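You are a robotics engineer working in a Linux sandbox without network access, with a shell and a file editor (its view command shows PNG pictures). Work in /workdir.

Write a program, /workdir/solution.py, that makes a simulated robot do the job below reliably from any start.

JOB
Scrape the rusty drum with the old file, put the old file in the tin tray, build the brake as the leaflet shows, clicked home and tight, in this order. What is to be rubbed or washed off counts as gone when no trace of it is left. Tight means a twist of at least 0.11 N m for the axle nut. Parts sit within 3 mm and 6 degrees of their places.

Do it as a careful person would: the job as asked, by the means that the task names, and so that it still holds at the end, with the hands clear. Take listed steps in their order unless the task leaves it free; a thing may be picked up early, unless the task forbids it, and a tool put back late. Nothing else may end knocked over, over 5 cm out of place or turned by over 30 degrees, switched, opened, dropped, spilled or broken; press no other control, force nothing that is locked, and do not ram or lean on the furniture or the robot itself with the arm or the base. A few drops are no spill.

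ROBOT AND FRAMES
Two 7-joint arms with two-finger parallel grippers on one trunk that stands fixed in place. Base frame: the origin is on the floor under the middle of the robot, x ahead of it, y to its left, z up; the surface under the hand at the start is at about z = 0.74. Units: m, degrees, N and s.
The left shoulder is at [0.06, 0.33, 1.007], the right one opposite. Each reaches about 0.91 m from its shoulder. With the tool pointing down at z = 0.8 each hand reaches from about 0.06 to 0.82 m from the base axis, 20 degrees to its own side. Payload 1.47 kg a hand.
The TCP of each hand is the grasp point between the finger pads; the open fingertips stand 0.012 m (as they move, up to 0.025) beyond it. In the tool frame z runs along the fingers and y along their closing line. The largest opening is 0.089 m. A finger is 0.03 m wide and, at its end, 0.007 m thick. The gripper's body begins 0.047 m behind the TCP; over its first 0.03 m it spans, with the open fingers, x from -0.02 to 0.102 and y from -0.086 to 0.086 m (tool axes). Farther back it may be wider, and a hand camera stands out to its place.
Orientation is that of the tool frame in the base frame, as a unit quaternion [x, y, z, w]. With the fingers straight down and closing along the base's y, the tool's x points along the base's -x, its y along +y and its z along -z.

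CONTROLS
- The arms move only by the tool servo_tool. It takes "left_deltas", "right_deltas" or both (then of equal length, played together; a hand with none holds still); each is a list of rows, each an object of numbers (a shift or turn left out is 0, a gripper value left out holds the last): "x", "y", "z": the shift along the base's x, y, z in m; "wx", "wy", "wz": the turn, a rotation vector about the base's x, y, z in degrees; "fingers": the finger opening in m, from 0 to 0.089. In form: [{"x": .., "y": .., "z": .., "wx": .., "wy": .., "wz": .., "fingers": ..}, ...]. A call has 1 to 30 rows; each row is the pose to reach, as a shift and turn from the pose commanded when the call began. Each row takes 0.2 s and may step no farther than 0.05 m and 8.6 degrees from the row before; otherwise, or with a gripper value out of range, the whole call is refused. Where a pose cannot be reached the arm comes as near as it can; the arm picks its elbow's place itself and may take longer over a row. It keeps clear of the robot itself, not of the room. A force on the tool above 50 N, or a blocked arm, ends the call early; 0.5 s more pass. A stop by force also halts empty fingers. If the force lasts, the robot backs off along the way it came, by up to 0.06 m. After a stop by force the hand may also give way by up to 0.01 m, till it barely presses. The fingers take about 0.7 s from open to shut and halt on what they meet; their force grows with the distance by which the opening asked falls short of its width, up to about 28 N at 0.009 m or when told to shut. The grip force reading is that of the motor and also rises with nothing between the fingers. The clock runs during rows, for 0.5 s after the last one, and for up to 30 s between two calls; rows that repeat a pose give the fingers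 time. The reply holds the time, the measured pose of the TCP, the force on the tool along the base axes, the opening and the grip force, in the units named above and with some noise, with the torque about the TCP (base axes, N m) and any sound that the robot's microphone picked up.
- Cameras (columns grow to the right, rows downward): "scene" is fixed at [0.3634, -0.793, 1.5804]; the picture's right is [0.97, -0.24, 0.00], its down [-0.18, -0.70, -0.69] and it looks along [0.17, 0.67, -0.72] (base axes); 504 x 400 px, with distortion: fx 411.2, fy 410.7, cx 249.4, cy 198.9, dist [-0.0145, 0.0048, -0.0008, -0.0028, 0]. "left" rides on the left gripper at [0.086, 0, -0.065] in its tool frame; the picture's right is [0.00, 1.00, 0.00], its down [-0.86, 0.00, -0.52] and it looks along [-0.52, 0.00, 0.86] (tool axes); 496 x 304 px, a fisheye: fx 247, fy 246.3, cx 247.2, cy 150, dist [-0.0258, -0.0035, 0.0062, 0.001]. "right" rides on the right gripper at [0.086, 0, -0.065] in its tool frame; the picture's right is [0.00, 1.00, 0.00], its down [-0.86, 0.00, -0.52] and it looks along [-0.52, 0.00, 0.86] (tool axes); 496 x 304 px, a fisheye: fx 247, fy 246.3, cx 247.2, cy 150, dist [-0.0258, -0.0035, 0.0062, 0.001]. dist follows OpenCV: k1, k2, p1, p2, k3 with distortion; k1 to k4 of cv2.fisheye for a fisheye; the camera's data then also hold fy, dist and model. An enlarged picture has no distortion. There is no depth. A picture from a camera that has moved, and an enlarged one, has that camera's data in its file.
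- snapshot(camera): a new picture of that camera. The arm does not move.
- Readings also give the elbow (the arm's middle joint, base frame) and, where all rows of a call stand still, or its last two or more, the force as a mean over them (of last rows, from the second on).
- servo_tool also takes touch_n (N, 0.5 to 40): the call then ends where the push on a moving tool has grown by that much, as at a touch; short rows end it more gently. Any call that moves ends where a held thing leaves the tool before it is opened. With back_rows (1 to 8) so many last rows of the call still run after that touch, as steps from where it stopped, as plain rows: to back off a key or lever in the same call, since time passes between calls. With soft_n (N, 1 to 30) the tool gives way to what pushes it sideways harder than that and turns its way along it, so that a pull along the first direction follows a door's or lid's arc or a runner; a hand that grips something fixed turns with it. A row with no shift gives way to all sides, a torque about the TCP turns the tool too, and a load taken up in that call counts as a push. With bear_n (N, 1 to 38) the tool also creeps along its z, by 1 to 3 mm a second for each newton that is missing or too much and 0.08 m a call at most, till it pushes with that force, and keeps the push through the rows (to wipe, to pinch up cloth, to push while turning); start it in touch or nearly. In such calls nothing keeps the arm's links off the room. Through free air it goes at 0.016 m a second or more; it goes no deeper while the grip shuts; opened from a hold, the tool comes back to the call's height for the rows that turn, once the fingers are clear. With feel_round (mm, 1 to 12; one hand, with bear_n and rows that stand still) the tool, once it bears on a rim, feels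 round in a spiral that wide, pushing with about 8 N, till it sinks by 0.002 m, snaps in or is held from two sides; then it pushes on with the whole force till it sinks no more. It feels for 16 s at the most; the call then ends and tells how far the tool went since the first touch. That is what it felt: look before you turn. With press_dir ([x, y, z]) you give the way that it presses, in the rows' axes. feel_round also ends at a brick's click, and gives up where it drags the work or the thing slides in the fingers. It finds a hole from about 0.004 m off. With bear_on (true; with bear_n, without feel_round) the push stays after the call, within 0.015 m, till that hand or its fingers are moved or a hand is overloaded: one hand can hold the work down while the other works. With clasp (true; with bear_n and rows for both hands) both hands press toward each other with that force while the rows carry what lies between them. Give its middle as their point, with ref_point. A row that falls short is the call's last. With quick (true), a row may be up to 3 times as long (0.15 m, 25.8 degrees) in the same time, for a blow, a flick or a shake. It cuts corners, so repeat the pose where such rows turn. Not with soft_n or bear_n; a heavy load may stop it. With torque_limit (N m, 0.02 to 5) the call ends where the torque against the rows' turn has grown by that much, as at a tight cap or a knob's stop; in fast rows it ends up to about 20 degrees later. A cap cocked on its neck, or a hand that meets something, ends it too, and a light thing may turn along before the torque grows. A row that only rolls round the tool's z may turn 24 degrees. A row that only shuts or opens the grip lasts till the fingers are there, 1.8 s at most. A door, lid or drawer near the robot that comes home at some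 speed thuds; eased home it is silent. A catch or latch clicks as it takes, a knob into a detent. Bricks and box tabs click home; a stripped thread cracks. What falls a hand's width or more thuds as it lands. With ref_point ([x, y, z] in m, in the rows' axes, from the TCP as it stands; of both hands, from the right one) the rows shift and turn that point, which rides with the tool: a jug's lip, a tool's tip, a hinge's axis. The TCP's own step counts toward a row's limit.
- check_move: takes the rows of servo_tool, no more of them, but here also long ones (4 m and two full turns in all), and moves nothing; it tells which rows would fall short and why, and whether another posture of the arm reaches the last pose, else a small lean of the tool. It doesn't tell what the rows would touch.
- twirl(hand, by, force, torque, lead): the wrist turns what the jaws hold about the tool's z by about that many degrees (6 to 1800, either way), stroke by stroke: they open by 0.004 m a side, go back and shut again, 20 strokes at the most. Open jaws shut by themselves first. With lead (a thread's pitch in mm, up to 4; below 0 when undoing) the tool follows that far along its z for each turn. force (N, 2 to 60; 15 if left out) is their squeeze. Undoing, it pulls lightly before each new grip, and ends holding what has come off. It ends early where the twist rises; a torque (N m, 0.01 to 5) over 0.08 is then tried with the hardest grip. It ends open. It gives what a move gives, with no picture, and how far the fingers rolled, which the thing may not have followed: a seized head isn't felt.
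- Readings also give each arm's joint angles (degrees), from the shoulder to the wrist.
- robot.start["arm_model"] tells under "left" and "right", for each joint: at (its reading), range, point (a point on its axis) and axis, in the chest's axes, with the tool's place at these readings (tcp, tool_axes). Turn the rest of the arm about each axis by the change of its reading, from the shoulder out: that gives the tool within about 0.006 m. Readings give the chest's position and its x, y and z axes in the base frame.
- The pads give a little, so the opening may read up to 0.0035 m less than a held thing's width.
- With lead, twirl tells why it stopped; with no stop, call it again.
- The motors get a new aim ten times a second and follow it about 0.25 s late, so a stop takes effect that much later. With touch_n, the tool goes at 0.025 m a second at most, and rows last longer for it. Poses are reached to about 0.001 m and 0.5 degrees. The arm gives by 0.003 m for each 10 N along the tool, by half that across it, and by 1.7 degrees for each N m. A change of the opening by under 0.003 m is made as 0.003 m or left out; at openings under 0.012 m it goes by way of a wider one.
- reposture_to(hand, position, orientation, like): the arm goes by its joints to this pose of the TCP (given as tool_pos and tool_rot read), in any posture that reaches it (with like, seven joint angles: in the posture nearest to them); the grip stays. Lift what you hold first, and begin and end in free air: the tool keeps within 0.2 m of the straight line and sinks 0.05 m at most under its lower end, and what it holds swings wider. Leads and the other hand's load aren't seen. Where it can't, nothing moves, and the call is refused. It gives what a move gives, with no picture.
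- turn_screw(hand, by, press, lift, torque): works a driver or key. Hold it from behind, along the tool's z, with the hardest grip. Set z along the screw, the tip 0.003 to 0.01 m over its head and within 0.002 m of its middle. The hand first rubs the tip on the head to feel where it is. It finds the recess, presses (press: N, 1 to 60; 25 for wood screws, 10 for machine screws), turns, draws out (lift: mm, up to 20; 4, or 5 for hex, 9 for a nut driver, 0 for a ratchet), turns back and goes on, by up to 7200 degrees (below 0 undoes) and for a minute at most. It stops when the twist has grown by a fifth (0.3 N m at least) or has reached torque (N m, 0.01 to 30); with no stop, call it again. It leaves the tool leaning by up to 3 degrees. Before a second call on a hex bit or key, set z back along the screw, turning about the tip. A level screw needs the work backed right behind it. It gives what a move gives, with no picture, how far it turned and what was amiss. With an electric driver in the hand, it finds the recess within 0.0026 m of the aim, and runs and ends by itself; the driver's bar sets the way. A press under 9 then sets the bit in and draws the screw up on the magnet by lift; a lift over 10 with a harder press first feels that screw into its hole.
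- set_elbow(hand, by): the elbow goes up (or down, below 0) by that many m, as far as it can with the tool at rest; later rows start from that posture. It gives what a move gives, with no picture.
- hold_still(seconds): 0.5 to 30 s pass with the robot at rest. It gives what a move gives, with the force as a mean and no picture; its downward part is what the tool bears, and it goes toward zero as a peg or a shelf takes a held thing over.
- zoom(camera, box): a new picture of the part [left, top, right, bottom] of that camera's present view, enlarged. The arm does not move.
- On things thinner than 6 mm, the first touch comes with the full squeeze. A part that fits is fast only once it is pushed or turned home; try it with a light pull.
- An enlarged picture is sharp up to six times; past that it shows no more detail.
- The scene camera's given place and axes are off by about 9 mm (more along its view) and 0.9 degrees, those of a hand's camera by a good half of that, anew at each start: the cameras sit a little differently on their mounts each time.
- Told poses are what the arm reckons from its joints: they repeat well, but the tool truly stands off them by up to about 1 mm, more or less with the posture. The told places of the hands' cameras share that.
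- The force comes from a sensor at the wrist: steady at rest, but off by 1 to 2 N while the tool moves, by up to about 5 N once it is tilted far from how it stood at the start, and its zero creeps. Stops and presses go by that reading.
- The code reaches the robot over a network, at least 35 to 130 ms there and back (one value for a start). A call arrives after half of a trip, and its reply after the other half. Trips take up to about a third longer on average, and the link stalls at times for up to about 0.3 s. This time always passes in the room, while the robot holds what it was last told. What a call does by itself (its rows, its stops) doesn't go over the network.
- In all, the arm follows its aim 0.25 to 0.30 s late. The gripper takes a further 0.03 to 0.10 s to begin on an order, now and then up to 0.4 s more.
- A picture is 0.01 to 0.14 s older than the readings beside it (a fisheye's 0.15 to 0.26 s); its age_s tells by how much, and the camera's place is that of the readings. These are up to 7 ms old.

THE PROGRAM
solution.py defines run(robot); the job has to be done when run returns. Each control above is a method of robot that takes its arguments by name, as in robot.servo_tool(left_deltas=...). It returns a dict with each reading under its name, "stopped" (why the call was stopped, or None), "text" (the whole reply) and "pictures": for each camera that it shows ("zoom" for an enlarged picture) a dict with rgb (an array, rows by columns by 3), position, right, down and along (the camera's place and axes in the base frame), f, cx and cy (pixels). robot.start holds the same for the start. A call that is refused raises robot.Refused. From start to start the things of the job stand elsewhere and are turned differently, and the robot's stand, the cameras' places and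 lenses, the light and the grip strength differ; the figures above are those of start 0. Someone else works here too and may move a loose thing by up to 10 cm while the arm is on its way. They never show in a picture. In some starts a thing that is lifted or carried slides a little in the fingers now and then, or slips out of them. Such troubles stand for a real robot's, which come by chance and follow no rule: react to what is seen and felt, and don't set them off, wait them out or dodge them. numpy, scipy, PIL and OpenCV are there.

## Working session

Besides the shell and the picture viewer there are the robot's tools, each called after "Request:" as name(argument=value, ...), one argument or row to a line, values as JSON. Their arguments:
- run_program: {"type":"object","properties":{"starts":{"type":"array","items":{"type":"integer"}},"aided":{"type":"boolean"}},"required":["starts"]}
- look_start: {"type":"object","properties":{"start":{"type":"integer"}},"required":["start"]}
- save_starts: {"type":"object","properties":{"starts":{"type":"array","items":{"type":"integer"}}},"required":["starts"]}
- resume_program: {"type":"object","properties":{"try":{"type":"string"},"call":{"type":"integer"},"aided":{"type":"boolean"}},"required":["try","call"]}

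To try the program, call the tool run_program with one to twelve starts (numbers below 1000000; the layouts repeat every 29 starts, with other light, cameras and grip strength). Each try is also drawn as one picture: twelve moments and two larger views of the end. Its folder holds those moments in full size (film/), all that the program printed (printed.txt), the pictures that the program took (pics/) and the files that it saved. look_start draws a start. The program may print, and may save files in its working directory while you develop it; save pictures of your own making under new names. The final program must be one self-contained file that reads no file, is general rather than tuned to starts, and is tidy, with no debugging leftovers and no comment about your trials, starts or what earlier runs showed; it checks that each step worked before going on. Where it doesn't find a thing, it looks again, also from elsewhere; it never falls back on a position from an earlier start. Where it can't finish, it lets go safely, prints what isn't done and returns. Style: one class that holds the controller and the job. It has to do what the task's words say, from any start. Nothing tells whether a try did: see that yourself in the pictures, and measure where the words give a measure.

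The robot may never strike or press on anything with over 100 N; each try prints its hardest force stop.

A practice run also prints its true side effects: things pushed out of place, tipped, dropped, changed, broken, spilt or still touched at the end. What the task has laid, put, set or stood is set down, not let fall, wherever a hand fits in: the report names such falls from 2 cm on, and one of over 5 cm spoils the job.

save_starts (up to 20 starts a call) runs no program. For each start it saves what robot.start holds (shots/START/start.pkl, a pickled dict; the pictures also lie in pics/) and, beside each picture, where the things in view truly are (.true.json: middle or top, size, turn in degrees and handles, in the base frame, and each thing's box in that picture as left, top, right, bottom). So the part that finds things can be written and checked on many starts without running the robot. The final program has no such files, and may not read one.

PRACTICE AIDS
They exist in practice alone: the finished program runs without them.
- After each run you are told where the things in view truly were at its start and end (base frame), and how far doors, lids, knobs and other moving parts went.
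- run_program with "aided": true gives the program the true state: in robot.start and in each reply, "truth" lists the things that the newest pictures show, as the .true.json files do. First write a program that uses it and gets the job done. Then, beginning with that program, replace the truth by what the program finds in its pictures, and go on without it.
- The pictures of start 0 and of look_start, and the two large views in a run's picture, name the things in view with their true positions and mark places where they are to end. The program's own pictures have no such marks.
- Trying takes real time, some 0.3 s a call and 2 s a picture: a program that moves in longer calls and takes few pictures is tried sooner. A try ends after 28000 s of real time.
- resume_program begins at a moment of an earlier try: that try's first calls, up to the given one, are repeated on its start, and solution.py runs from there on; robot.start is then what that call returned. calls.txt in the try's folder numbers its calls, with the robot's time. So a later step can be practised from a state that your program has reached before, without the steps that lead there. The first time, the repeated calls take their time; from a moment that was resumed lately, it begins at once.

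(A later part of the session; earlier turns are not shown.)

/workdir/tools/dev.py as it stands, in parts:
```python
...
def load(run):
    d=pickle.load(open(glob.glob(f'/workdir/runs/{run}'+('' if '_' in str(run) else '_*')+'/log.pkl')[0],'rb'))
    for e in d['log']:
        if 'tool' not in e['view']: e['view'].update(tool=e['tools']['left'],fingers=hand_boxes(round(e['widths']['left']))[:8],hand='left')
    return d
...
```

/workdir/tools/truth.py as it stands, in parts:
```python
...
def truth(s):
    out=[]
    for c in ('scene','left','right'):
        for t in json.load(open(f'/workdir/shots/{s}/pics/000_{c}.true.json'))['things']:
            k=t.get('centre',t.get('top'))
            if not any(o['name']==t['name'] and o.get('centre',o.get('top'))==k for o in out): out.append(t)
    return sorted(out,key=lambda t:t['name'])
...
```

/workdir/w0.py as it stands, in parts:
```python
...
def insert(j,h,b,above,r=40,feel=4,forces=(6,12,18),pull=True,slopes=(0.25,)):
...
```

```bash
cd /workdir; cat src/62_scrape.py src/66_drum.py src/70_brake.py
```

```text
    # ------------------------------------------------------------ scraping

    def take_file(self):
        """Gets the file into the right hand, nearly in line with the fingers; the left hand offers it by the blade."""
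        (file,), grasps = self.all("file"), self.grasps("file")
        if self.load["right"] is file:
            return file
        by_handle = [(0, spin @ file_grip(25)) for spin in grasps["spins"]]
        by_blade = [(cost, grip) for cost, grip in zip(grasps["cost"], grasps["tool"])
                    if grip[0, 3] > 20 and abs(grip[0, 2]) < 0.1]
        for hand, takes in ("left", by_handle), ("right", by_blade):
            gives = self.ranked("file", self.options(hand, "file", file["pose"], self.obstacles(file), 9), 200)
            _, give, take, pose = self.passing("file", hand, gives, takes)
            if pose is not None:
                break
        else:
            raise Trouble("there is no way to take the file")
        self.pick(hand, file, *give[1:])
        self.hand_over(hand, take[1], pose)
        if hand == "right":
            _, _, take, pose = self.passing("file", "left", [take], by_handle)
            self.hand_over("left", take[1], pose)
        return file

    def scrape_sector(self, drum, azimuth, rounds):
        """Rubs the file's end to and fro over one sector of the drum's floor."""
        hand, file = "right", self.load["right"]

        def holding(yaw, point):
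            return placed(downward(yaw, -36), point) @ shift(-apply(file["held"], FILE_END))

        def floor():
            return apply(drum["pose"], 41.5 * Z)

        aside = np.tile(np.arange(-30, 31, 10), 2)
        yaws = azimuth + aside + np.repeat((-90, 90), len(aside) // 2)
        paths = [[holding(yaw, floor() + 76 * compass(azimuth + side) + height * Z) for side in (-29, 29) for height in (0, 70)]
                 for yaw in yaws]
        yaw = yaws[self.choose("reach into the drum", hand, paths, (aside / 12) ** 2, hand_boxes(24), self.obstacles(file), 20)]
        start = 57 * compass(azimuth)
        self.travel(hand, holding(yaw, floor() + start + 72 * Z))
        self.check_load(hand)
        pose, borne = self.glance(hand, drum, (1, 1, 0.1, 0.01, 0.01, 0.1))
        if borne is not None and borne < 0.45:
            raise Surprise("the drum is not where it was")
        self.align(hand, holding(yaw, floor() + start + 50 * Z))
        free = self.force(hand)
        self.move(hand, holding(yaw, floor() + start - 14 * Z), touch_n=2)
        eye, end = apply(self.tool(hand), self.mount[hand][:3, 3]), apply(self.tool(hand) @ file["held"], FILE_END)
        if abs(end[2] - floor()[2]) > 12:
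            self.rise(hand, 70)
            raise Surprise("the file does not reach the drum's floor")
        end = eye + (end - eye) * (floor() - eye)[2] / (end - eye)[2]
        self.press(hand, 12)
        base, track = self.aim[hand], floor() + strokes(azimuth, yaw, rounds) - end
        for first in range(0, len(track), 30):
            level = lifted(base, (self.aim[hand] - base)[2, 3])
            self.follow({hand: [shift(point) @ level for point in track[first:first + 30]]}, bear_n=12, press_dir=[0, 0, -1])
            self.check_hold(hand)
            if (self.tool(hand) - base)[2, 3] < -8:
                break
        self.unload(hand, free)
        self.follow({hand: between(self.aim[hand], holding(yaw, floor() + start + 72 * Z), 15)})

    def rusty_sectors(self, drum):
        """The sectors of the drum's floor that still show rust."""
        views = self.screened(self.views(apply(drum["pose"], 41.5 * Z), 95, 3, 22, "right"), drum)
        azimuths = rust_left(self.shapes["drum"], drum["pose"], views)
        return [sector for sector in SECTORS if (np.abs(wrap(azimuths - sector)) < 24).any()]

    def scrape_drum(self):
        self.take_file()
        drum = self.examine_big("drum", 115, 0)
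        for _ in range(4):
            while self.rusty:
                self.scrape_sector(drum, self.rusty[0], 5)
                self.rusty.pop(0)
            self.rusty = self.rusty_sectors(drum)
            if not self.rusty:
                return
        print("There may be a trace of rust left.")

    def stow_file(self):
        """Lays the file in the tray; it swings in the fingers till it lies flat."""
        hand, file = "right", self.take_file()
        tray = self.examine_big("tray", 170, 6)
        ways = [(tray["pose"] @ shift(16 * Z) @ turn(yaw * Z), slant) for yaw in (0, 180) for slant in (38, 46, 54)]
        paths = [[lifted(pose @ file_grip(slant), height) for height in (2, 90)] for pose, slant in ways]
        pose, slant = ways[self.choose("reach the tray", hand, paths, np.array([slant / 8 for _, slant in ways]),
                                       hand_boxes(34), self.obstacles(file))]
        self.travel(hand, lifted(pose @ file_grip(slant), 115))
        self.check_load(hand)
        slid = apply(inv(file["held"]), (-8, 0, 16.5)) - apply(file_grip(slant), (-8, 0, 16.5))
        tool = pose @ shift(slid[0], 0, 0) @ file_grip(slant)
        self.move(hand, lifted(tool, 90))
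        self.move(hand, lifted(tool, -4), touch_n=5)
        if (self.tool(hand) - tool)[2, 3] > 8:
            self.rise(hand, 100)
            raise Surprise("the file does not go into the tray")
        self.let_go(hand, 10)
        self.rise(hand, 60)
        file["pose"] = pose
        if not self.examine(file) or (np.abs(apply(inv(tray["pose"]) @ file["pose"], [FILE_END, -FILE_END])) > (147, 42, 24)).any():
            self.forget(file)
            raise Surprise("the file does not lie in the tray")
        file["fixed"] = tray["fixed"] = True

    # ------------------------------------------------------------ moving the drum
    # It is too heavy for one hand, so it is dragged and tipped over on the table, and only carried with both.

    def clearance(self, drum, centres):
        """How far the drum's rim stays from everything else when it stands at each of these centres."""
        points = self.obstacles(drum)
        return KDTree(points[points[:, 2] < self.table + 80, :2]).query(np.array(centres)[..., :2])[0] - 97.5

    def grab(self, hand, drum, grip, width, back=45):
        """Takes hold of the drum with this grip, on a part of it that is this thick."""
        self.fingers(hand, opened(width, 14))
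        self.travel(hand, drawn_back(drum["pose"] @ grip, back))
        pose, borne = self.glance(hand, drum, (1.5, 1.5, 0.5, 0.5, 0.5, 1))
        tool = (pose if borne is not None and borne > 0.5 else drum["pose"]) @ grip
        self.align(hand, drawn_back(tool, back - 10))
        self.reach(hand, tool)
        self.fingers(hand, 0)
        if abs(self.width(hand) - width) > 3.5:
            self.release(hand, width)
            raise Surprise("the drum is not held")

    def release(self, hand, width, back=55):
        self.fingers(hand, opened(width, 14))
        self.follow({hand: between(self.aim[hand], drawn_back(self.aim[hand], back), 15)})

    def drag_drum(self, goal):
        """Draws the drum by its hub to the goal, a pose on the table, and turns a stud toward the goal's x."""
        hand = "right"
        for _ in range(5):
            drum = self.examine_big("drum", 115, 0)
            pose, level = drum["pose"], 35.5 if drum["pose"][2, 2] < 0 else 47.5
            way, spin = (goal - pose)[:3, 3] * [1, 1, 0], wrap(heading(goal[:3, 0]) - heading(pose[:3, 0]), 90)
            if norm(way) < 5 and abs(spin) < 3:
                return drum
            bends = [np.zeros(3)] if norm(way) > 2 * abs(spin) else list(max(25, abs(spin)) * compass(np.arange(0, 360, 30)))
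            bend = max(bends, key=lambda bend: self.clearance(drum, pose[:3, 3] + way / 2 + bend))
            count = int(max(norm(way) + 2 * norm(bend), 3 * abs(spin)) / 6) + 4
            moves = np.array([shift((way + 3 * unit(way)) * k + bend * np.sin(np.pi * k)) @ turn(spin * k * Z, pose[:3, 3])
                              for k in np.linspace(0, 1, count)])
            angles = grid(heading(pose[:3, 0]) + np.arange(0, 360, 15), (0, 10, 20))
            tools = [placed(downward(yaw, pitch), np.r_[pose[:2, 3], 0]) @ shift(0, 0, 12 - fingertip(52)) for yaw, pitch in angles]
            tools = [lifted(tool, self.table + level - apply(tool, corners_of(hand_boxes(52)[:1]))[:, 2].min()) for tool in tools]
            fair = [self.room(tool, hand_boxes(66), self.obstacles(), 2) > 1 for tool in tools]
            paths = [[drawn_back(tool, 45), *(moves[[0, count // 2, -1]] @ tool)] for tool in tools]
            tool = tools[self.choose("drag the drum", hand, paths, np.where(fair, angles[:, 1] / 5, np.inf), hand_boxes(66),
                                     self.obstacles(drum))]
            self.grab(hand, drum, inv(pose) @ tool, 52)
            tool, free = self.aim[hand], self.force(hand)
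            self.follow({hand: [lifted(tool, 2.5), *(lifted(move @ tool, 5) for move in moves), *[moves[-1] @ tool] * 2]})
            self.unload(hand, free)
            self.release(hand, 52)
            drum["pose"] = moves[-1] @ pose
        raise Trouble("the drum could not be put in place")

    def tipping(self, drum, foot):
        """The grips on rim, side stud and top stud by which the drum is tipped over from this pose on the table."""
        poses, points = foot @ roll_over(), self.obstacles(drum)
        rims = [inv(OPEN_UP) @ placed(downward(90, pitch), (-93.5, 0, 60 + pitch / 4)) for pitch in (0, 10, 20)]
        rim = rims[self.choose("tip the drum", "right", [poses[:85:21] @ grip for grip in rims], np.arange(3.0),
                               hand_boxes(22), points)]
        out = Y * np.sign(apply(inv(poses[84]), self.arm["left"]["shoulder"])[1])
        outward = heading(apply(poses[84], STUD * out) - self.arm["left"]["shoulder"])
        sides = [stud_grip(out, unit(compass(outward + yaw) - slope * Z) @ poses[84, :3, :3], side)
                 for yaw, slope, side in grid((0, 15, 30), (0.35, 0.5, 0.7), (-1, 1))]
        side = sides[self.choose("steady the drum", "left", [[drawn_back(poses[84] @ grip, back) for back in (0, 55)] for grip in sides],
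                                 0, hand_boxes(24), np.vstack([points, apply(poses[84], self.shapes["drum"]["skin"])]))]
        top = stud_grip(-X, turn(-48 * Y)[:3, :3] @ -Z, -1)
        self.choose("lower the drum", "right", [poses[84::24] @ top], 0, hand_boxes(24), points)
        return poses, rim, side, top

    def turn_drum(self):
        """Turns the drum studs up: the right hand tips it on edge, the left one steadies it, the right one lowers it."""
        (drum,) = self.all("drum")
        if drum["pose"][2, 2] > 0:
            return
        feet = [self.on_bench(x, -240) @ turn(yaw * Z) for x, yaw in grid(np.arange(-20, 101, 10), (-90, -82, -98))]
        gaps = [self.clearance(drum, apply(foot, grid(spaced(0, 170, 20), [0], [0]))).min() for foot in feet]
        drum = self.drag_drum(feet[np.argmax(np.minimum(gaps, 22) - np.arange(len(feet)) / 10)])
        spin = wrap(heading(drum["pose"][:3, 0]) + 90, 90) - 90
        poses, rim, side, top = self.tipping(drum, shift(drum["pose"][:2, 3], self.table) @ turn(spin * Z))
        drum["pose"] = poses[0]
        self.grab("right", drum, rim, 7.3)
        poses = self.aim["right"] @ inv(poses[0] @ rim) @ poses
        path = [lifted(poses[tilt] @ rim, -np.interp(tilt, (20, 50), (0.5, 2.5))) for tilt in (*range(2, 40, 2), *range(42, 85, 3))]
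        self.follow({"right": path})
        drum["pose"] = poses[84]
        try:
            self.grab("left", drum, side, 9.4, 55)
        except Trouble:
            self.follow({"right": path[::-1]})
            self.release("right", 7.3)
            drum["pose"] = poses[0]
            raise
        self.release("right", 7.3)
        self.grab("right", drum, top, 9.4)
        self.release("left", 9.4, 90)
        off = shift((self.aim["right"] - poses[84] @ top)[:2, 3], 0)
        self.follow({"right": [off @ pose @ top for pose in poses[87::3]] + [lifted(off @ poses[180] @ top, -2)] * 2})
        self.release("right", 9.4)
        drum["pose"] = off @ poses[180]
        self.park("left")
        self.examine_big("drum", 115, 0)

    def carrying(self, drum, start, goal):
        """Grips on opposite studs by which both hands can carry the drum from start to goal, and their cost."""
        poses, options = np.array([start, lifted(start, 175), lifted(goal, 112), goal]), {}
        points = np.vstack([self.obstacles(drum), apply(start, self.shapes["drum"]["skin"])])
        for hand, out in ("left", Y), ("right", -Y):
            grips = [stud_grip(out, turn(yaw * Z)[:3, :3] @ unit(-out * slope - Z), 1)
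                     for yaw, slope in grid(np.arange(-60, 61, 15), (0.5, 0.75, 1, 1.3))]
            paths = [[drawn_back(start @ grip, 45), *(poses @ grip), drawn_back(goal @ grip, 45)] for grip in grips]
            options[hand] = [(cost, grips[i]) for cost, i in self.easiest(hand, paths, 0, hand_boxes(24), points)]
        pairs = sorted(((one + other, dict(left=left, right=right)) for one, left in options["left"]
                        for other, right in options["right"]), key=lambda pair: pair[0])
        return next(((cost, grips) for cost, grips in pairs
                     if all(hands_apart(drawn_back(grips["left"], one), 24, drawn_back(grips["right"], other), 24) > 8
                            for one, other in ((0, 0), (0, 45), (45, 0)))), (np.inf, None))

    def mount_drum(self, place):
        """Brings the drum next to the plate, lifts it by two studs and lowers it over the spindle."""
        self.turn_drum()
        (drum,), goal = self.all("drum"), self.plate @ place
        spots = [self.on_bench(*radius * compass(way)[:2]) for radius, way in grid((212, 225), np.arange(-130, -69, 10))]
        spots = [spot for spot in spots
                 if self.clearance(drum, np.linspace(drum["pose"][:3, 3], spot[:3, 3], 12)[3:]).min() > 8]
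        cost, spot = min(((self.carrying(drum, spot, goal)[0], spot) for spot in spots), key=lambda option: option[0],
                         default=(np.inf, None))
        if not np.isfinite(cost):
            raise Trouble("there is no way to lift the drum")
        drum = self.drag_drum(spot)
        start = drum["pose"] = drum["pose"] @ turn((wrap(heading(drum["pose"][:3, 0]), 90) - heading(drum["pose"][:3, 0])) * Z)
        goal = placed(start, goal[:3, 3])
        grips = self.carrying(drum, start, goal)[1]
        if grips is None:
            raise Trouble("there is no way to lift the drum")
        for hand, grip in grips.items():
            self.grab(hand, drum, grip, 9.4)
        grips = {hand: inv(start) @ self.aim[hand] for hand in grips}
        free = sum(self.force(hand) for hand in grips)

        def carry(*poses, step=20, **options):
            ways = [pose for a, b in zip((drum["pose"], *poses), poses) for pose in between(a, b, step)]
            stopped = self.follow({hand: [pose @ grip for pose in ways + ways[-1:]] for hand, grip in grips.items()}, **options)
            drum["pose"] = placed(poses[-1], np.mean([apply(self.aim[hand], inv(grip)[:3, 3]) for hand, grip in grips.items()], 0))
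            return stopped

        def short():
            return np.mean([apply(self.tool(hand), inv(grip)[:3, 3])[2] for hand, grip in grips.items()]) - goal[2, 3]

        carry(lifted(start, 15), step=3)
        carry(lifted(start, 175), lifted(goal, 112), lifted(goal, 96))
        self.rest()
        seen = [self.glance(hand, drum, (2, 2, 2, 1, 1, 1), span=5) for hand in grips]
        if max(borne or 0 for _, borne in seen) > 0.5:
            miss = np.mean([(pose - drum["pose"])[:3, 3] for pose, borne in seen if (borne or 0) > 0.5], 0)
            goal = shift(-miss * [1, 1, 0]) @ goal
        carry(lifted(goal, 96), lifted(goal, 60), step=8)
        offsets, lowest = [], np.inf
        while True:
            carry(placed(drum["pose"], np.r_[drum["pose"][:2, 3], goal[2, 3] - 1]), step=4, touch_n=7)
            if short() < lowest - 2:
                centre, lowest = drum["pose"][:3, 3].copy(), short()
                offsets = [radius * compass(way) for radius, way in grid((1.2, 2.4), (0, 180, 90, 270, 45, 225, 135, 315))]
            if short() < 3.5 or not offsets:
                break
            carry(shift(centre + offsets.pop(0) + Z - drum["pose"][:3, 3]) @ drum["pose"])
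        seated = short() < 3.5
        if not seated:
            carry(lifted(goal, 112), lifted(start, 175), lifted(start, 10))
            carry(start, step=3)
        else:
            carry(lifted(drum["pose"], -8), step=1)
        for hand in grips:
            self.unload(hand, free / 2)
        for hand in grips:
            self.release(hand, 9.4)
        drum["pose"] = self.plate @ place @ turn(heading(start[:3, 0]) * Z) if seated else start
        if not seated:
            raise Surprise("the drum does not go on")
        drum["fixed"] = True
    # ------------------------------------------------------------ building the brake

    def seat(self, hand, goal, height):
        """Brings the load down onto its place from this height, presses it and lets go."""
        thing = self.load[hand]
        self.travel(hand, lifted(goal @ inv(thing["held"]), height + 8))
        self.check_load(hand)
        tool = goal @ inv(thing["held"])
        self.align(hand, lifted(tool, height))
        self.rest()
        free, enough = self.force(hand), 3 if thing["kind"] in SNAPS else 1.8

        def short():
            return (self.tool(hand) - tool)[2, 3]

        self.move(hand, lifted(tool, -3), touch_n=3)
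        self.press(hand, 6)
        for radius in (2, 3.5):
            if short() > enough:
                self.press(hand, 10, 0.4, feel_round=radius)
        if short() > enough:
            self.unload(hand, free)
            self.rise(hand, height + 10 - short())
            return False
        if thing["kind"] in SNAPS:
            self.press(hand, 14)
        self.unload(hand, free)
        self.let_go(hand)
        self.rise(hand, max(height, 30) + 10)
        return True

    def poke(self, thing, point, opening):
        """Pushes on a part with the fingertips, harder and harder; tells whether it snapped."""
        points, options = self.obstacles(thing), []
        for hand, arm in self.arm.items():
            outward, angles = heading(point - arm["shoulder"]), grid((0, 7, 14, 21), np.arange(-150, 151, 15))
            tools = np.array([placed(turn(lean * compass(outward - 90)) @ downward(outward + yaw), point)
                              @ shift(0, 0, -fingertip(opening)) for lean, yaw in angles])
            paths = [[tool, lifted(tool, 30)] for tool in tools]
            options += [(cost, hand, tools[i]) for cost, i in islice(self.easiest(
                hand, paths, angles[:, 0] / 4 + 10 * np.abs(tools[:, 2, 0]), hand_boxes(opening), points), 1)]
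        if not options:
            raise Trouble("the " + thing["kind"] + " cannot be reached to press it")
        _, hand, tool = min(options, key=lambda option: option[0])
        clicks, height = self.clicks, max(10, (points[norm((points - point)[:, :2]) < 12, 2] - point[2]).max(initial=0) + 5)
        self.park(OTHER[hand])
        self.fingers(hand, opening)
        self.travel(hand, lifted(tool, height))
        self.align(hand, lifted(tool, height))
        free = self.force(hand)
        self.move(hand, lifted(tool, -3), touch_n=3)
        for force in (8, 20, 30):
            if self.clicks == clicks:
                self.press(hand, force)
        if self.clicks == clicks:
            self.follow({hand: [shift(depth * self.sink(hand)) @ self.aim[hand] for depth in range(1, 7)]}, touch_n=10)
            self.rest()
        self.unload(hand, free)
        self.rise(hand, height + 10)
        return self.clicks > clicks

    def mount_part(self, kind, place, height):
        """Fetches a part, seats it and makes sure that it is home."""
        hand, goal = self.fetch(kind, self.plate @ place)
        thing, clicks = self.load[hand], self.clicks
        if not any(self.seat(hand, goal, height) for _ in range(2)):
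            raise Surprise("the " + kind + " does not go in")
        thing["pose"] = goal
        pose, borne = self.glance(hand, thing, (1, 1, 1, 1, 1, 1))
        home = borne is None or borne > 0.45 and norm(apply(pose, self.shapes[kind]["middle"]) - self.ball(thing)[0]) < 3.5
        if kind in SNAPS:
            home = self.clicks > clicks or home and self.poke(thing, np.r_[goal[:2, 3], self.span(thing)[1] + 1.4], SNAPS[kind])
        if not home and kind not in UNSURE:
            thing["doubtful"] = True
            if not self.examine(thing, 15):
                self.forget(thing)
            raise Surprise("the " + kind + " is not home")
        thing["fixed"] = True

    def recover(self):
        """Empties the hands after a surprise, but for the file, and looks at everything anew."""
        self.rest(1)
        for hand, thing in self.load.items():
            self.aim[hand] = self.tool(hand)
            if thing is not None and not self.holds(hand):
                self.load[hand] = None
                self.forget(thing)
            if self.load[hand] is None:
                self.fingers(hand, opened(self.width(hand)))
            if self.above(self.aim[hand], self.bulk(hand)) < 120:
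                self.rise(hand, 50)
        for hand, thing in self.load.items():
            if thing is not None and (hand, thing["kind"]) != ("right", "file"):
                self.park(OTHER[hand])
                self.put_aside(hand)
        self.survey()

    def attempt(self, step, *arguments):
        """Does a step, and after a surprise does it again."""
        for _ in range(5):
            try:
                return step(*arguments)
            except Surprise as surprise:
                print("Looking again:", surprise)
                self.recover()
        raise Trouble("it went wrong too often")
```

```bash
cd /workdir; cat tools/harness.py tools/sim.py tools/dev.py tools/show.py tools/resume.py tools/build.sh tools/ed.py; cat a1.py a2.py
```

```text
# ================= DEV HARNESS (not part of the final program) =================
import pickle, traceback, time
np.set_printoptions(precision=1, suppress=True, linewidth=190)
ARM0 = {'left': {'at': [86.88, -32.02, -47.3, 107.95, -23.08, 94.51, -137.68], 'range': [[-175.0, 175.0], [-116.0, 118.0], [-175.0, 175.0], [-3.0, 181.0], [-175.0, 175.0], [-95.0, 178.0], [-175.0, 175.0]], 'point': [[0.06, 0.33, 0.0], [0.06, 0.33, 0.0], [0.0516, 0.4851, 0.2484], [0.0917, 0.4571, 0.2673], [0.3602, 0.2534, 0.3661], [0.3602, 0.2534, 0.3661], [0.4166, 0.2022, 0.2692]], 'axis': [[0.0, 0.0, -1.0], [0.9985, 0.0543, 0.0], [0.0288, -0.5294, -0.8479], [0.6432, 0.6591, -0.3897], [-0.7368, 0.6713, -0.0808], [0.6734, 0.7392, 0.0011], [-0.0024, 0.0007, 1.0]], 'tcp': [0.417, 0.2021, 0.1194], 'tool_axes': [[-1.0, 0.0003, -0.0024], [0.0003, 1.0, -0.0007], [0.0024, -0.0007, -1.0]]}, 'right': {'at': [56.77, -24.31, -19.02, 109.67, -7.73, 93.42, -141.1], 'range': [[-175.0, 175.0], [-116.0, 118.0], [-175.0, 175.0], [-3.0, 181.0], [-175.0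, 175.0], [-95.0, 178.0], [-175.0, 175.0]], 'point': [[0.06, -0.33, 0.0], [0.06, -0.33, 0.0], [-0.0061, -0.4309, 0.267], [0.033, -0.4024, 0.2874], [0.3021, -0.1989, 0.3846], [0.3021, -0.1989, 0.3846], [0.3613, -0.1512, 0.2876]], 'axis': [[0.0, 0.0, 1.0], [-0.8364, 0.548, 0.0], [-0.2257, -0.3444, 0.9113], [-0.6281, 0.7665, 0.1342], [0.7772, 0.6264, 0.0598], [-0.6275, 0.7786, -0.0001], [0.0001, 0.0, -1.0]], 'tcp': [0.3614, -0.1512, 0.1378], 'tool_axes': [[-1.0, 0.0005, -0.0001], [0.0005, 1.0, 0.0], [0.0001, 0.0, -1.0]]}}
LOG = []; TRUTH = {}


class Proxy:
    def __init__(s, robot):
        s.r = robot; s.Refused = robot.Refused; s.start = dict(robot.start); s.n = 0; s.truth = robot.start.get('truth')
        s.start.setdefault('arm_model', ARM0)
        if 'left' not in s.start.get('pictures', {}):
            lens = dict(f=247.0, fy=246.3, cx=247.2, cy=150.0, rgb=np.zeros((304, 496, 3), np.uint8), dist=[-0.0258, -0.0035, 0.0062, 0.001], model='fisheye')
            s.start['pictures'] = dict(left=lens, right=lens)
        if 'left_tool_pos' not in s.start:
            s.start.update({k: v for k, v in robot.hold_still(seconds=0.5).items() if k != 'pictures'})

    def __getattr__(s, name):
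        def call(**kw):
            s.n += 1
            try: r = getattr(s.r, name)(**kw)
            except s.Refused as e:
                print('   #%d REFUSED %s: %s' % (s.n, name, e), flush=True); raise
            s.truth = r.get('truth') or s.truth
            for t in r.get('truth') or []: TRUTH[t['name'], tuple(t.get('centre', t.get('top')))] = t
            if name not in ('zoom', 'snapshot'):
                t = [l[:150].split('; the commanded')[0] for l in r['text'].split('\n') if l and not l.startswith(('left_', 'right_', 'chest', 'time', 'left joints', 'right joints', 'truth'))]
                t = [l for l in t if 'changed by as much as was asked' not in l and not l.startswith('stops so far') and 'mean' not in l[:40]]
                if t: print('   #%d %s:' % (s.n, name[:5]), ' | '.join(t), flush=True)
            return r
        return call


def keep(j, view, tag, **more):
    LOG.append(dict(view={k: view[k] for k in ('rgb', 'pose', 'f', 'c', 'hand', 'tool', 'fingers')}, tag=tag, n=j.robot.n, tools={h: j.tool(h) for h in j.arm}, widths={h: j.width(h) for h in j.arm}, **more)); return view


def say(j, h, tag, goal=None):
    t = j.tool(h)
    print('#%d t%.0f %s %s' % (j.robot.n, j.state['time'], tag, h), *([t[:3, 3]] if goal is None else ('off', (t - goal)[:3, 3], twist(goal, t))), 'F', j.force(h), 'w %.1f' % j.width(h), flush=True)


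def tap(name, after):
    old = getattr(BrakeJob, name)
    def new(j, *a, **k):
        first = len(LOG); r = old(j, *a, **k); after(j, r, first, *a, **k); return r
    setattr(BrakeJob, name, new)


def mark(first, kind, pose, tag):
    for e in LOG[first:]: e['over'] = [(kind, pose)]; e['tag'] = tag + ' ' + kind


def _glance(j, r, first, hand, th, *a, **k):
    mark(first, th['kind'], r[0], 'held' if th is j.load[hand] else 'glance'); R = j.tool(hand)[:3, :3] if th is j.load[hand] else np.eye(3)
    print('   [%d] %s' % (first, LOG[-1]['tag']), (apply(r[0], j.shapes[th['kind']]['middle']) - j.ball(th)[0]) @ R, twist(th['pose'], r[0]) @ R, 'q', r[1] and round(r[1], 2), flush=True)


def _examine(j, r, first, th, *a, **k):
    mark(first, th['kind'], th['pose'], 'exam')
    if not r or VERBOSE: print('   [%d] examine' % first, th['kind'], r, j.ball(th)[0], 'tilt %.0f' % angle(th['pose'][:3, 2], Z), flush=True)


VERBOSE = False; DEEP = False; CHECK = {}; WATCH = []
tap('picture', lambda j, r, first, *a, **k: keep(j, r, 'view')); tap('glance', _glance); tap('examine', _examine)
tap('survey', lambda j, r, first: print('#%d t%.0f surveyed' % (j.robot.n, j.state['time']), flush=True))
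tap('pick', lambda j, r, first, h, th, i, tool: say(j, h, 'picked %s lean %.0f' % (th['kind'], angle(tool[:3, 2], -Z))))
tap('set_down', lambda j, r, first, h, *a, **k: say(j, h, 'set down'))
tap('examine_big', lambda j, r, first, kind, *a: (mark(first, kind, r['pose'], 'big'), print('   [%d]' % first, kind, apply(inv(j.plate), r['pose'][:3, 3]), 'yaw %.1f' % heading(r['pose'][:3, 0]))))
tap('grab', lambda j, r, first, h, *a: say(j, h, 'grabbed', j.aim[h]))
tap('scrape_sector', lambda j, r, first, d, az, n: print('#%d t%.0f scraped' % (j.robot.n, j.state['time']), az, apply(j.load['right']['held'], FILE_END), j.width('right')))
tap('hand_over', lambda j, r, first, h, *a: say(j, OTHER[h], 'taken over'))
tap('press', lambda j, r, first, h, f, *a, **k: WATCH and say(j, h, '  press %g %s' % (f, k or ''), WATCH[0] @ inv(j.load[h]['held']) if j.load[h] else placed(j.tool(h), WATCH[0][:3, 3])))
tap('follow', lambda j, r, first, paths, *a, **k: DEEP and WATCH and [say(j, h, '     follow', WATCH[0] @ inv(j.load[h]['held'])) for h in paths if j.load[h]])
tap('unload', lambda j, r, first, h, f: WATCH and j.load[h] and say(j, h, '  unloaded', WATCH[0] @ inv(j.load[h]['held']) if j.load[h] else None))
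tap('move', lambda j, r, first, h, *a, **k: WATCH and 'touch_n' in k and j.load[h] and say(j, h, '  touch', WATCH[0] @ inv(j.load[h]['held'])))
_seat = BrakeJob.seat
def seat_(j, h, goal, *a):
    WATCH[:] = [goal]
    try: return _seat(j, h, goal, *a)
    finally: WATCH.clear()
BrakeJob.seat = seat_
_poke = BrakeJob.poke
def poke_(j, th, point, opening):
    WATCH[:] = [shift(point + fingertip(opening) * Z)]
    try: r = _poke(j, th, point, opening); print('   poked', th['kind'], r); return r
    finally: WATCH.clear()
BrakeJob.poke = poke_
FIELDS = ('things', 'plate', 'board', 'table', 'mount', 'bias', 'load', 'rusty')


def checkpoint(j, name):
    CHECK[name] = (j.robot.n, pickle.dumps({k: getattr(j, k) for k in FIELDS})); print('== CHECKPOINT', name, 'call', j.robot.n, 't%.0f' % j.state['time'], flush=True)


def run(robot):
    j = BrakeJob(Proxy(robot))
    if 'RESUME' in globals():
        j.robot.n = RESUME[1]; vars(j).update(pickle.loads(bytes.fromhex(RESUME[2]))); j.aim = {h: j.tool(h) for h in j.arm}
    try: main(j)
    except Exception: print(''.join(l for l in traceback.format_exc().splitlines(True) if '~~' not in l and '^^' not in l)[-900:])
    finally: pickle.dump(dict(log=LOG, things=j.things, mount=j.mount, plate=j.plate, check=CHECK, truth=list(TRUTH.values())), open('log.pkl', 'wb'))
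"kinematic stand-in for the robot: catches coding and planning errors before a real try"
import sys, pickle, numpy as np
from scipy.spatial.transform import Rotation
g={'__name__':'sol'}; exec(compile(open('/workdir/solution.py').read(),'/workdir/solution.py','exec'),g); globals().update({k:v for k,v in g.items() if not k.startswith('__')})
class Sim:
    class Refused(Exception): pass
    def __init__(s,n):
        s.start=pickle.load(open(f'/workdir/shots/{n}/start.pkl','rb')); s.st={k:v for k,v in s.start.items() if k not in('pictures','arm_model')}; s.st['text']=''
        sys.path.insert(0,'/workdir/tools'); from truth import truth; s.start['truth']=s.st['truth']=truth(n)
        s.arm={h:make_arm(s.start['arm_model'][h],shift(0,0,1007)) for h in('left','right')}
    def get(s,h):
        T=shift(1000*np.array(s.st[h+'_tool_pos'])); T[:3,:3]=Rotation.from_quat(s.st[h+'_tool_rot']).as_matrix(); return T
    def put(s,h,T):
        s.st[h+'_tool_pos']=(T[:3,3]/1000).tolist(); s.st[h+'_tool_rot']=Rotation.from_matrix(T[:3,:3]).as_quat().tolist(); q=posture(s.arm[h],T,0)
        if q is None: print('SIM: unreachable',h,T[:3,3])
        else: s.st[h+'_joint angles']=q.tolist()
    def servo_tool(s,**kw):
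        for h in s.arm:
            rows=kw.get(h+'_deltas')
            if rows:
                assert len(rows)<=30; T=s.get(h); last=T
                for r in rows:
                    N=placed(turn([r.get(k,0) for k in('wx','wy','wz')])@T,T[:3,3]+1000*np.array([r.get(k,0) for k in 'xyz']))
                    assert norm((N-last)[:3,3])<50 and norm(twist(last,N))<8.6,'row too long'; last=N
                    if 'fingers' in r: s.st[h+'_grip_width']=r['fingers']
                s.put(h,last); s.st['time']+=0.2*len(rows)+0.5
        return dict(s.st)
    def reposture_to(s,hand,position,orientation,like):
        T=shift(1000*np.array(position)); T[:3,:3]=Rotation.from_quat(orientation).as_matrix(); s.put(hand,T); s.st['time']+=3; return dict(s.st)
    def hold_still(s,seconds): s.st['time']+=seconds; return dict(s.st)
    def twirl(s,**kw): return dict(s.st)
    def check_move(s,**kw): return dict(s.st)
    def zoom(s,camera,box): return dict(pictures=dict(zoom=dict(rgb=np.zeros((496,496,3),np.uint8),f=800,cx=248,cy=248)))

N=int(sys.argv[1]) if len(sys.argv)>1 else 0
KIND={'axle nut':'nut','bearing spacer':'spacer','grease cap':'cap','hold-down spring':'coil','new brake shoe':'shoe','return spring':'spring','spring retainer':'retainer','wheel bearing':'bearing','wheel cylinder':'cylinder','old file':'file','rusty drum':'drum','tin tray':'tray','tray':'tray'}
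PL=pickle.load(open('/workdir/plates.pkl','rb'))
def find_plate(j):
    rng=np.random.default_rng(N); j.plate=shift(*PL[N][0],800); j.table=740.
    j.things=[dict(kind='plate',pose=j.plate,fixed=True),dict(kind='block',pose=j.on_bench(-196,-59),fixed=True),dict(kind='board',pose=j.on_bench(-20,385),fixed=True),dict(kind='leaflet',pose=j.on_bench(*PL[N][1][:2])@turn(PL[N][1][2]*Z))]
    j.board=j.things[2]['pose']
    for t in j.robot.truth:
        k=KIND.get(t['name'])
        if not k: continue
        c=1000*np.array(t.get('centre',t.get('top'))); R=turn(t['yaw']*Z); up=c[2]-j.ground(c[None])[0]
        if k=='drum': R=R@turn(45*Z)@turn(180*X)
        if k in('spring','cylinder'): R=R@turn(90*Z)@turn((rng.choice([90,-90]) if k=='spring' else 0 if up>12.5 and rng.random()<.7 else rng.choice([86,-86,150]))*Y)
        if k in('nut','cap'): R=R@turn(rng.choice([0,180])*X)
        if k=='spacer' and up<15 or k=='coil' and rng.random()<.5 or k=='cap' and up>22: R=R@turn(90*Y)
        sk=apply(R,j.shapes[k]['skin']); lo,hi=j.shapes[k]['skin'].min(0),j.shapes[k]['skin'].max(0)
        p=c-apply(R,(lo+hi)/2); p[2]=(j.ground(c[None])[0] if k not in('file','drum','tray','shoe') else 740)-sk[:,2].min(); j.things.append(dict(kind=k,pose=placed(R,p)))
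    for k in j.missing(): j.things.append(dict(kind=k,pose=j.on_bench(rng.uniform(0,100),rng.uniform(540,600),-j.shapes[k]['skin'][:,2].min())))
BrakeJob.find_plate=find_plate; BrakeJob.survey=lambda j:None
BrakeJob.glance=lambda j,h,t,*a,**k:(t['pose'],0.9)
def examine(j,t,*a):
    n=len(j.views(j.ball(t)[0],max(42,j.ball(t)[1]+14)))
    if n<2: print('SIM: few views',t['kind'],n)
    return True
BrakeJob.examine=examine
def examine_big(j,k,r,s):
    n=len(j.views(j.ball(j.all(k)[0])[0],r,2,30,'right'))
    if n<2: print('SIM: few views',k,n)
    return j.all(k)[0]
BrakeJob.examine_big=examine_big
BrakeJob.rusty_sectors=lambda j,d:print('rust views',len(j.views(apply(d['pose'],41.5*Z),95,3,22,'right'))) or []
W=[0]
def pre(name,f):
    old=getattr(BrakeJob,name)
    def new(j,*a,**k): f(j,*a,**k); return old(j,*a,**k)
    setattr(BrakeJob,name,new)
pre('close_on',lambda j,h,t,*a:W.__setitem__(0,j.grasps(t['kind'])['width'])); pre('grab',lambda j,h,d,g,w,*a:W.__setitem__(0,w)); pre('poke',lambda j,*a:W.__setitem__(0,0))
_f=BrakeJob.fingers; BrakeJob.fingers=lambda j,h,o:_f(j,h,o or W[0])
def press(j,h,f,*a,**k): j.clicks+=f>=20
BrakeJob.press=press
_m=BrakeJob.move; BrakeJob.move=lambda j,h,goal,*a,**k:_m(j,h,lifted(goal,14) if k.get('touch_n')==2 and j.load[h] and j.load[h]['kind']=='file' else goal,*a,**k)
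import os; os.chdir('/tmp'); t0=time.time(); run(Sim(N)); print('cpu %.0f'%(time.time()-t0))
import sys, glob, pickle, time, json
import numpy as np, cv2
from scipy.spatial.transform import Rotation
np.set_printoptions(precision=2,suppress=True,linewidth=170)
exec(compile(''.join(open(f).read() for f in sorted(glob.glob('/workdir/src/[0-8]*.py'))),'SRC','exec'))
sys.path.insert(0,'/workdir/tools')
from mont import mont
import geo
def asview(p):
    T=np.eye(4); T[:3,:3]=geo.axes(p); T[:3,3]=np.array(p['position'])*1e3
    return dict(rgb=p['rgb'],pose=T,f=p['f'],c=np.array([p['cx'],p['cy']]),tool=shift(0,0,9000),fingers=hand_boxes(89)[:8])
def overlay(view,items,scale=1.5,gamma=0.75):
    a=cv2.resize(np.ascontiguousarray(view['rgb'][...,::-1]),None,fx=scale,fy=scale,interpolation=cv2.INTER_CUBIC); a=(255*(a/255.)**gamma).astype(np.uint8)
    for k,(shape,pose) in enumerate(items):
        e=showing(shape,pose,view)
        for u,v in (project(view,apply(pose,e[:,:3]))+0.5)*scale-0.5:
            cv2.circle(a,(int(u*16),int(v*16)),18,[(0,255,0),(255,0,255),(255,255,0)][k%3],-1,cv2.LINE_AA,4)
    return a
def load(run):
    d=pickle.load(open(glob.glob(f'/workdir/runs/{run}'+('' if '_' in str(run) else '_*')+'/log.pkl')[0],'rb'))
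    for e in d['log']:
        if 'tool' not in e['view']: e['view'].update(tool=e['tools']['left'],fingers=hand_boxes(round(e['widths']['left']))[:8],hand='left')
    return d
def ray(v,px): return v['pose'][:3,3], unit(v['pose'][:3,:3]@np.r_[(np.array(px,float)-v['c'])/v['f'],1])
def tri(*obs):
    A=np.zeros((3,3)); b=np.zeros(3); rs=[ray(v,p) for v,p in obs]
    for o,d in rs: M=np.eye(3)-np.outer(d,d); A+=M; b+=M@o
    p=np.linalg.solve(A,b); return p,[round(float(norm(np.cross(p-o,d))),2) for o,d in rs]
def onz(v,px,z):
    o,d=ray(v,px); return o+d*(z-o[2])/d[2]
def ortho(v,pose,half,res=0.1,z=0):
    "view resampled on the pose's z plane; picture right = pose y reversed, up = pose x"
    a=np.arange(-half,half,res); g=grid(-a,-a,[z]).reshape(len(a),len(a),3)
    return sample(v['rgb'],project(v,apply(pose,g))).astype(np.uint8)
def save(ims,cols,name='a',gamma=0.75):
    h=max(a.shape[0] for a in ims); w=max(a.shape[1] for a in ims); out=np.zeros((h*-(-len(ims)//cols),w*cols,3),np.uint8)
    for k,a in enumerate(ims): out[k//cols*h:k//cols*h+a.shape[0],k%cols*w:k%cols*w+a.shape[1]]=a
    cv2.imwrite(f'/workdir/view/{name}.png',(255*(out/255.)**gamma).astype(np.uint8)); print(out.shape)
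DATA={6:'027_start6',9:'027_start9',**{s:'028_start%d'%s for s in (0,1,2,3,4,5,7,8,10)}}
KIND={'axle nut':'nut','bearing spacer':'spacer','grease cap':'cap','hold-down spring':'coil','new brake shoe':'shoe','return spring':'spring','spring retainer':'retainer','wheel bearing':'bearing','wheel cylinder':'cylinder','old file':'file','rusty drum':'drum','tin tray':'tray'}
def data(s):
    "logged views of a data run with calibrated cameras"
    d=load(DATA[s]); cal=pickle.load(open('/workdir/cal.pkl','rb'))[s]
    for e in d['log']:
        v=e['view']; h=v['hand']; v['tool']=shift(cal['left'][1][:3,3]-cal[h][1][:3,3])@v['tool']; v['pose']=v['tool']@cal[h][0]
    d['plate']=cal['left'][1]; d['table']=d['plate'][2,3]-60; d['of']=lambda tag,h=None:[e['view'] for e in d['log'] if e['tag']==tag and h in(None,e['view']['hand'])]
    return d
"show.py RUN idx,idx.. [cols] [scale]: logged views"
exec(open('/workdir/tools/dev.py').read())
d=load(sys.argv[1]); L=d['log']
if len(sys.argv)<3:
    for i,e in enumerate(L): print(i,e['tag'],e['n'],end='; ')
    sys.exit()
idx=[int(a) for a in sys.argv[2].split(',')] if '-' not in sys.argv[2] else range(int(sys.argv[2].split('-')[0]),int(sys.argv[2].split('-')[1])+1)
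cols=int(sys.argv[3]) if len(sys.argv)>3 else 3; sc=float(sys.argv[4]) if len(sys.argv)>4 else 1
S=make_shapes(); ims=[]
for i in idx:
    e=L[i]; a=overlay(e['view'],[(S[k],p) for k,p in e.get('over',[])] if len(sys.argv)>5 else [],sc)
    cv2.putText(a,'%d %s'%(i,e['tag']),(4,14),0,0.5,(0,255,255),1); ims.append(a)
h=max(a.shape[0] for a in ims); w=max(a.shape[1] for a in ims); out=np.zeros((h*-(-len(ims)//cols),w*cols,3),np.uint8)
for k,a in enumerate(ims): out[k//cols*h:k//cols*h+a.shape[0],k%cols*w:k%cols*w+a.shape[1]]=a
cv2.imwrite('/workdir/view/a.png',out); print(out.shape)
"resume.py RUN_startS checkpoint script.py: builds solution.py that goes on from that checkpoint"
import sys, pickle, subprocess
d=pickle.load(open(f'/workdir/runs/{sys.argv[1]}/log.pkl','rb')); n,b=d['check'][sys.argv[2]]
open('/tmp/s.py','w').write('RESUME=(%r,%d,%r)\n'%(sys.argv[2],n,b.hex())+open(sys.argv[3]).read())
subprocess.run(['/workdir/tools/build.sh','/tmp/s.py']); print('call',n)
#!/bin/bash
# build.sh [dev script]: concatenates src into solution.py (with the dev harness if a script is given)
cd /workdir
if [ -n "$1" ]; then cat src/[0-8]*.py tools/harness.py $1 > solution.py; else cat src/[0-9]*.py > solution.py; fi
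python3 -m py_compile solution.py && wc -l solution.py
def edit(p,*pairs):
    p='/workdir/'+p; s=open(p).read()
    for a,b in pairs:
        if isinstance(a,tuple):
            i=s.index(a[0]); k=s.index(a[1],i) if a[1] else len(s); s=s[:i]+b+s[k:]
        else:
            assert a in s,(p,a); s=s.replace(a,b)
    open(p,'w').write(s)
def main(j):
    first=int(RESUME[0]) if 'RESUME' in globals() else -1
    if first<0: j.find_plate(); j.survey()
    for n,step in enumerate(STEPS[:11]):
        if n>=first:
            checkpoint(j,str(n)); j.attempt(j.mount_part,*step)
            if n==1:
                th=[t for t in j.all('shoe') if t.get('fixed')][0]; j.poke(th,apply(j.plate,(0,86,30)),0)
    checkpoint(j,'11')
def main(j):
    first=RESUME[0] if 'RESUME' in globals() else None
    if first is None: j.find_plate(); j.survey(); checkpoint(j,'s')
    if first in (None,'s'):
        j.attempt(j.take_file); checkpoint(j,'f')
    if first in (None,'s','f'):
        j.rusty_sectors(j.examine_big('drum',115,0))
        j.attempt(j.scrape_drum); checkpoint(j,'t')
    if first in (None,'s','f','t'):
        j.attempt(j.stow_file); checkpoint(j,'d')
    j.attempt(j.turn_drum); checkpoint(j,'0')
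```

```bash
cd /workdir; cat tools/truth.py; python3 -c "
import pickle,numpy as np
np.set_printoptions(precision=1,suppress=True)
c=pickle.load(open('cal.pkl','rb'))
for s in sorted(c): print(s,c[s]['left'][1][:3,3])
b=pickle.load(open('big.pkl','rb')); print(type(b),len(b),type(b[0]), str(b[0])[:600])
"; python3 -c "
import sys; sys.path.insert(0,'/workdir/tools')
from truth import truth
for t in truth(12): print(t)
" | cut -c1-220
```

```text
import json,sys
def truth(s):
    out=[]
    for c in ('scene','left','right'):
        for t in json.load(open(f'/workdir/shots/{s}/pics/000_{c}.true.json'))['things']:
            k=t.get('centre',t.get('top'))
            if not any(o['name']==t['name'] and o.get('centre',o.get('top'))==k for o in out): out.append(t)
    return sorted(out,key=lambda t:t['name'])
if __name__=='__main__':
    import collections
    by=collections.defaultdict(list)
    for s in range(20):
        for t in truth(s): by[t['name']].append((s,t))
    for n,l in by.items():
        if n=='tray': continue
        print('==',n,{tuple(t['size']) for s,t in l})
        print('; '.join('%d:%.2f,%.2f,%.3f y%d t%d'%(s,*t['centre'],t['yaw'],t['tilt']) for s,t in l))
0 [613.9 -60.6 799.6]
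1 [612.4  39.7 799.2]
2 [561.9 -59.6 799.9]
3 [613.9 -60.4 800.2]
4 [513.  -59.5 800. ]
5 [ 613.5 -110.2  799.9]
6 [513.2  40.1 799.5]
7 [562.4  39.1 800.8]
8 [612.9 -60.2 800. ]
9 [664.2  90.9 799.4]
10 [ 562.8 -110.5  800. ]
<class 'list'> 11 <class 'dict'> {'board': array([[  1. ,   0. ,   0. , 593.6],
       [ -0. ,   1. ,  -0. , 323.6],
       [ -0. ,   0. ,   1. , 739.6],
       [  0. ,   0. ,   0. ,   1. ]]), 'leaflet': array([[   1. ,   -0.1,   -0. ,  860. ],
       [   0.1,    1. ,    0. , -170.5],
       [   0. ,   -0. ,    1. ,  739.6],
       [   0. ,    0. ,    0. ,    1. ]]), 'drum': array([[   1. ,   -0. ,    0. ,  646.3],
       [  -0. ,   -1. ,    0. , -298.7],
       [   0. ,   -0. ,   -1. ,  812.6],
       [   0. ,    0. ,    0. ,    1. ]]), 'tray': array([[   0. ,   -1. ,    0. ,  452.8],
       [   1. ,    0. ,   -0. , -317.5],
{'name': 'axle nut', 'centre': [0.26, 0.389, 0.746], 'size': [0.026, 0.026, 0.012], 'yaw': 113.0, 'tilt': 0, 'foot_top_z': [0.74, 0.752], 'box': [359, 278, 375, 293]}
{'name': 'bearing spacer', 'centre': [0.549, 0.381, 0.772], 'size': [0.024, 0.024, 0.04], 'yaw': 156.0, 'tilt': 0, 'foot_top_z': [0.752, 0.792], 'box': [199, 227, 213, 252]}
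{'name': 'hold-down spring', 'centre': [0.422, 0.414, 0.759], 'size': [0.014, 0.013, 0.014], 'yaw': 55.0, 'tilt': 0, 'foot_top_z': [0.752, 0.766], 'box': [266, 265, 274, 275]}
{'name': 'hold-down spring', 'centre': [0.503, 0.448, 0.759], 'size': [0.014, 0.013, 0.014], 'yaw': 83.0, 'tilt': 0, 'foot_top_z': [0.752, 0.766], 'box': [214, 268, 221, 278]}
{'name': 'new brake shoe', 'centre': [0.39, 0.22, 0.755], 'size': [0.061, 0.15, 0.03], 'yaw': -179.0, 'tilt': 0, 'foot_top_z': [0.74, 0.77], 'box': [290, 191, 327, 242]}
{'name': 'new brake shoe', 'centre': [0.659, 0.08, 0.755], 'size': [0.061, 0.15, 0.03], 'yaw': 176.0, 'tilt': 0, 'foot_top_z': [0.74, 0.77], 'box': [188, 148, 225, 187]}
{'name': 'old file', 'centre': [0.315, 0.045, 0.752], 'size': [0.25, 0.024, 0.024], 'yaw': -85.0, 'tilt': 0, 'foot_top_z': [0.74, 0.764], 'box': [351, 159, 364, 215]}
{'name': 'return spring', 'centre': [0.341, 0.371, 0.757], 'size': [0.112, 0.01, 0.019], 'yaw': 51.0, 'tilt': 90, 'foot_top_z': [0.752, 0.762], 'box': [296, 254, 350, 279]}
{'name': 'return spring', 'centre': [0.439, 0.505, 0.757], 'size': [0.112, 0.01, 0.019], 'yaw': -103.0, 'tilt': 90, 'foot_top_z': [0.752, 0.762], 'box': [219, 282, 262, 326]}
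{'name': 'rusty drum', 'centre': [0.554, -0.203, 0.776], 'size': [0.195, 0.195, 0.073], 'yaw': 11.0, 'tilt': 0, 'foot_top_z': [0.74, 0.813], 'box': [246, 97, 319, 136]}
{'name': 'spring retainer', 'centre': [0.476, 0.224, 0.744], 'size': [0.016, 0.016, 0.008], 'yaw': -145.0, 'tilt': 0, 'foot_top_z': [0.74, 0.748], 'box': [264, 211, 272, 219]}
{'name': 'spring retainer', 'centre': [0.266, 0.308, 0.744], 'size': [0.016, 0.016, 0.008], 'yaw': 166.0, 'tilt': 0, 'foot_top_z': [0.74, 0.748], 'box': [363, 253, 373, 262]}
{'name': 'tray', 'top': [0.348, -0.262, 0.744], 'size': [0.294, 0.084], 'yaw': -95.0}
{'name': 'wheel bearing', 'centre': [0.728, 0.315, 0.746], 'size': [0.04, 0.04, 0.012], 'yaw': 92.0, 'tilt': 0, 'foot_top_z': [0.74, 0.752], 'box': [124, 210, 146, 224]}
{'name': 'wheel bearing', 'centre': [0.619, 0.593, 0.746], 'size': [0.04, 0.04, 0.012], 'yaw': 67.0, 'tilt': 0, 'foot_top_z': [0.74, 0.752], 'box': [97, 311, 126, 335]}
{'name': 'wheel cylinder', 'centre': [0.49, 0.577, 0.751], 'size': [0.054, 0.022, 0.027], 'yaw': -164.0, 'tilt': 86, 'foot_top_z': [0.739, 0.763], 'box': [177, 322, 214, 343]}
```

```bash
cd /workdir; python3 - <<'E'
import pickle,numpy as np
c=pickle.load(open('cal.pkl','rb')); b=pickle.load(open('big.pkl','rb'))
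P={}
for s in sorted(c):
    p=c[s]['left'][1][:2,3]; L=b[s]['leaflet']
    P[s]=(tuple(p.round(1)),(*(L[:2,3]-p).round(1),round(np.degrees(np.arctan2(L[1,0],L[0,0])),1)))
    print(s,[float(x) for x in P[s][0]],[float(x) for x in P[s][1]], (b[s]['board'][:2,3]-p).round(), (b[s]['drum'][:2,3]-p).round())
pickle.dump(P,open('plates.pkl','wb'))
E
tools/build.sh a2.py; timeout 500 python3 tools/sim.py 2 2>&1 | tail -50
```

```text
0 [613.9, -60.6] [246.1, -109.9, 6.2] [-20. 384.] [  32. -238.]
1 [612.4, 39.7] [256.3, 28.5, 6.4] [-19. 385.] [  88. -204.]
2 [561.9, -59.6] [256.0, 11.1, 6.9] [-20. 384.] [  80. -351.]
3 [613.9, -60.4] [244.7, -12.0, -11.0] [-19. 386.] [  28. -291.]
4 [513.0, -59.5] [244.9, -102.3, 2.2] [-21. 384.] [  53. -289.]
5 [613.5, -110.2] [247.9, 97.8, 7.1] [-20. 385.] [  30. -267.]
6 [513.2, 40.1] [257.8, -110.4, 7.0] [-20. 386.] [  40. -241.]
7 [562.4, 39.1] [237.8, 76.7, -1.1] [-19. 385.] [  14. -316.]
8 [612.9, -60.2] [275.6, 78.0, -1.3] [-21. 385.] [ -17. -261.]
9 [664.2, 90.9] [238.2, 11.6, -1.2] [-20. 385.] [  79. -227.]
10 [562.8, -110.5] [244.7, -79.7, -6.8] [-19. 385.] [  53. -315.]
2088 solution.py
== CHECKPOINT s call 0 t0
#8 t11 picked file lean 20 left [319.  -27.4 800.1] F [0. 0. 0.] w 24.0
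#19 t28 taken over right [ 391.9  -51.7 1006.8] F [0. 0. 0.] w 24.0
== CHECKPOINT f call 19 t28
rust views 3
#55 t106 scraped 337.5 [ 66.1   0.  175.4] 24.0
#68 t157 scraped 22.5 [ 66.1   0.  175.4] 24.0
#81 t208 scraped 67.5 [ 66.1   0.  175.4] 24.0
#94 t259 scraped 112.5 [ 66.1   0.  175.4] 24.0
#107 t310 scraped 157.5 [ 66.1  -0.  175.4] 24.0
#118 t359 scraped 202.5 [ 66.1  -0.  175.4] 24.0
#131 t410 scraped 247.5 [ 66.1  -0.  175.4] 24.0
#144 t461 scraped 292.5 [ 66.1  -0.  175.4] 24.0
#155 t510 scraped 337.5 [ 66.1  -0.  175.4] 24.0
rust views 3
== CHECKPOINT t call 166 t523
== CHECKPOINT d call 185 t545
#197 t560 grabbed right off [0. 0. 0.] [ 0. -0.  0.] F [0. 0. 0.] w 52.0
#213 t583 grabbed right off [0. 0. 0.] [-0.  0.  0.] F [0. 0. 0.] w 7.3
#221 t598 grabbed left off [0. 0. 0.] [ 0. -0.  0.] F [0. 0. 0.] w 9.4
#231 t612 grabbed right off [0. 0. 0.] [0. 0. 0.] F [0. 0. 0.] w 9.4
SIM: unreachable right [ 608.7 -570.6  850.9]
SIM: unreachable right [ 608.7 -570.6  850.9]
== CHECKPOINT 0 call 247 t637
cpu 9
```

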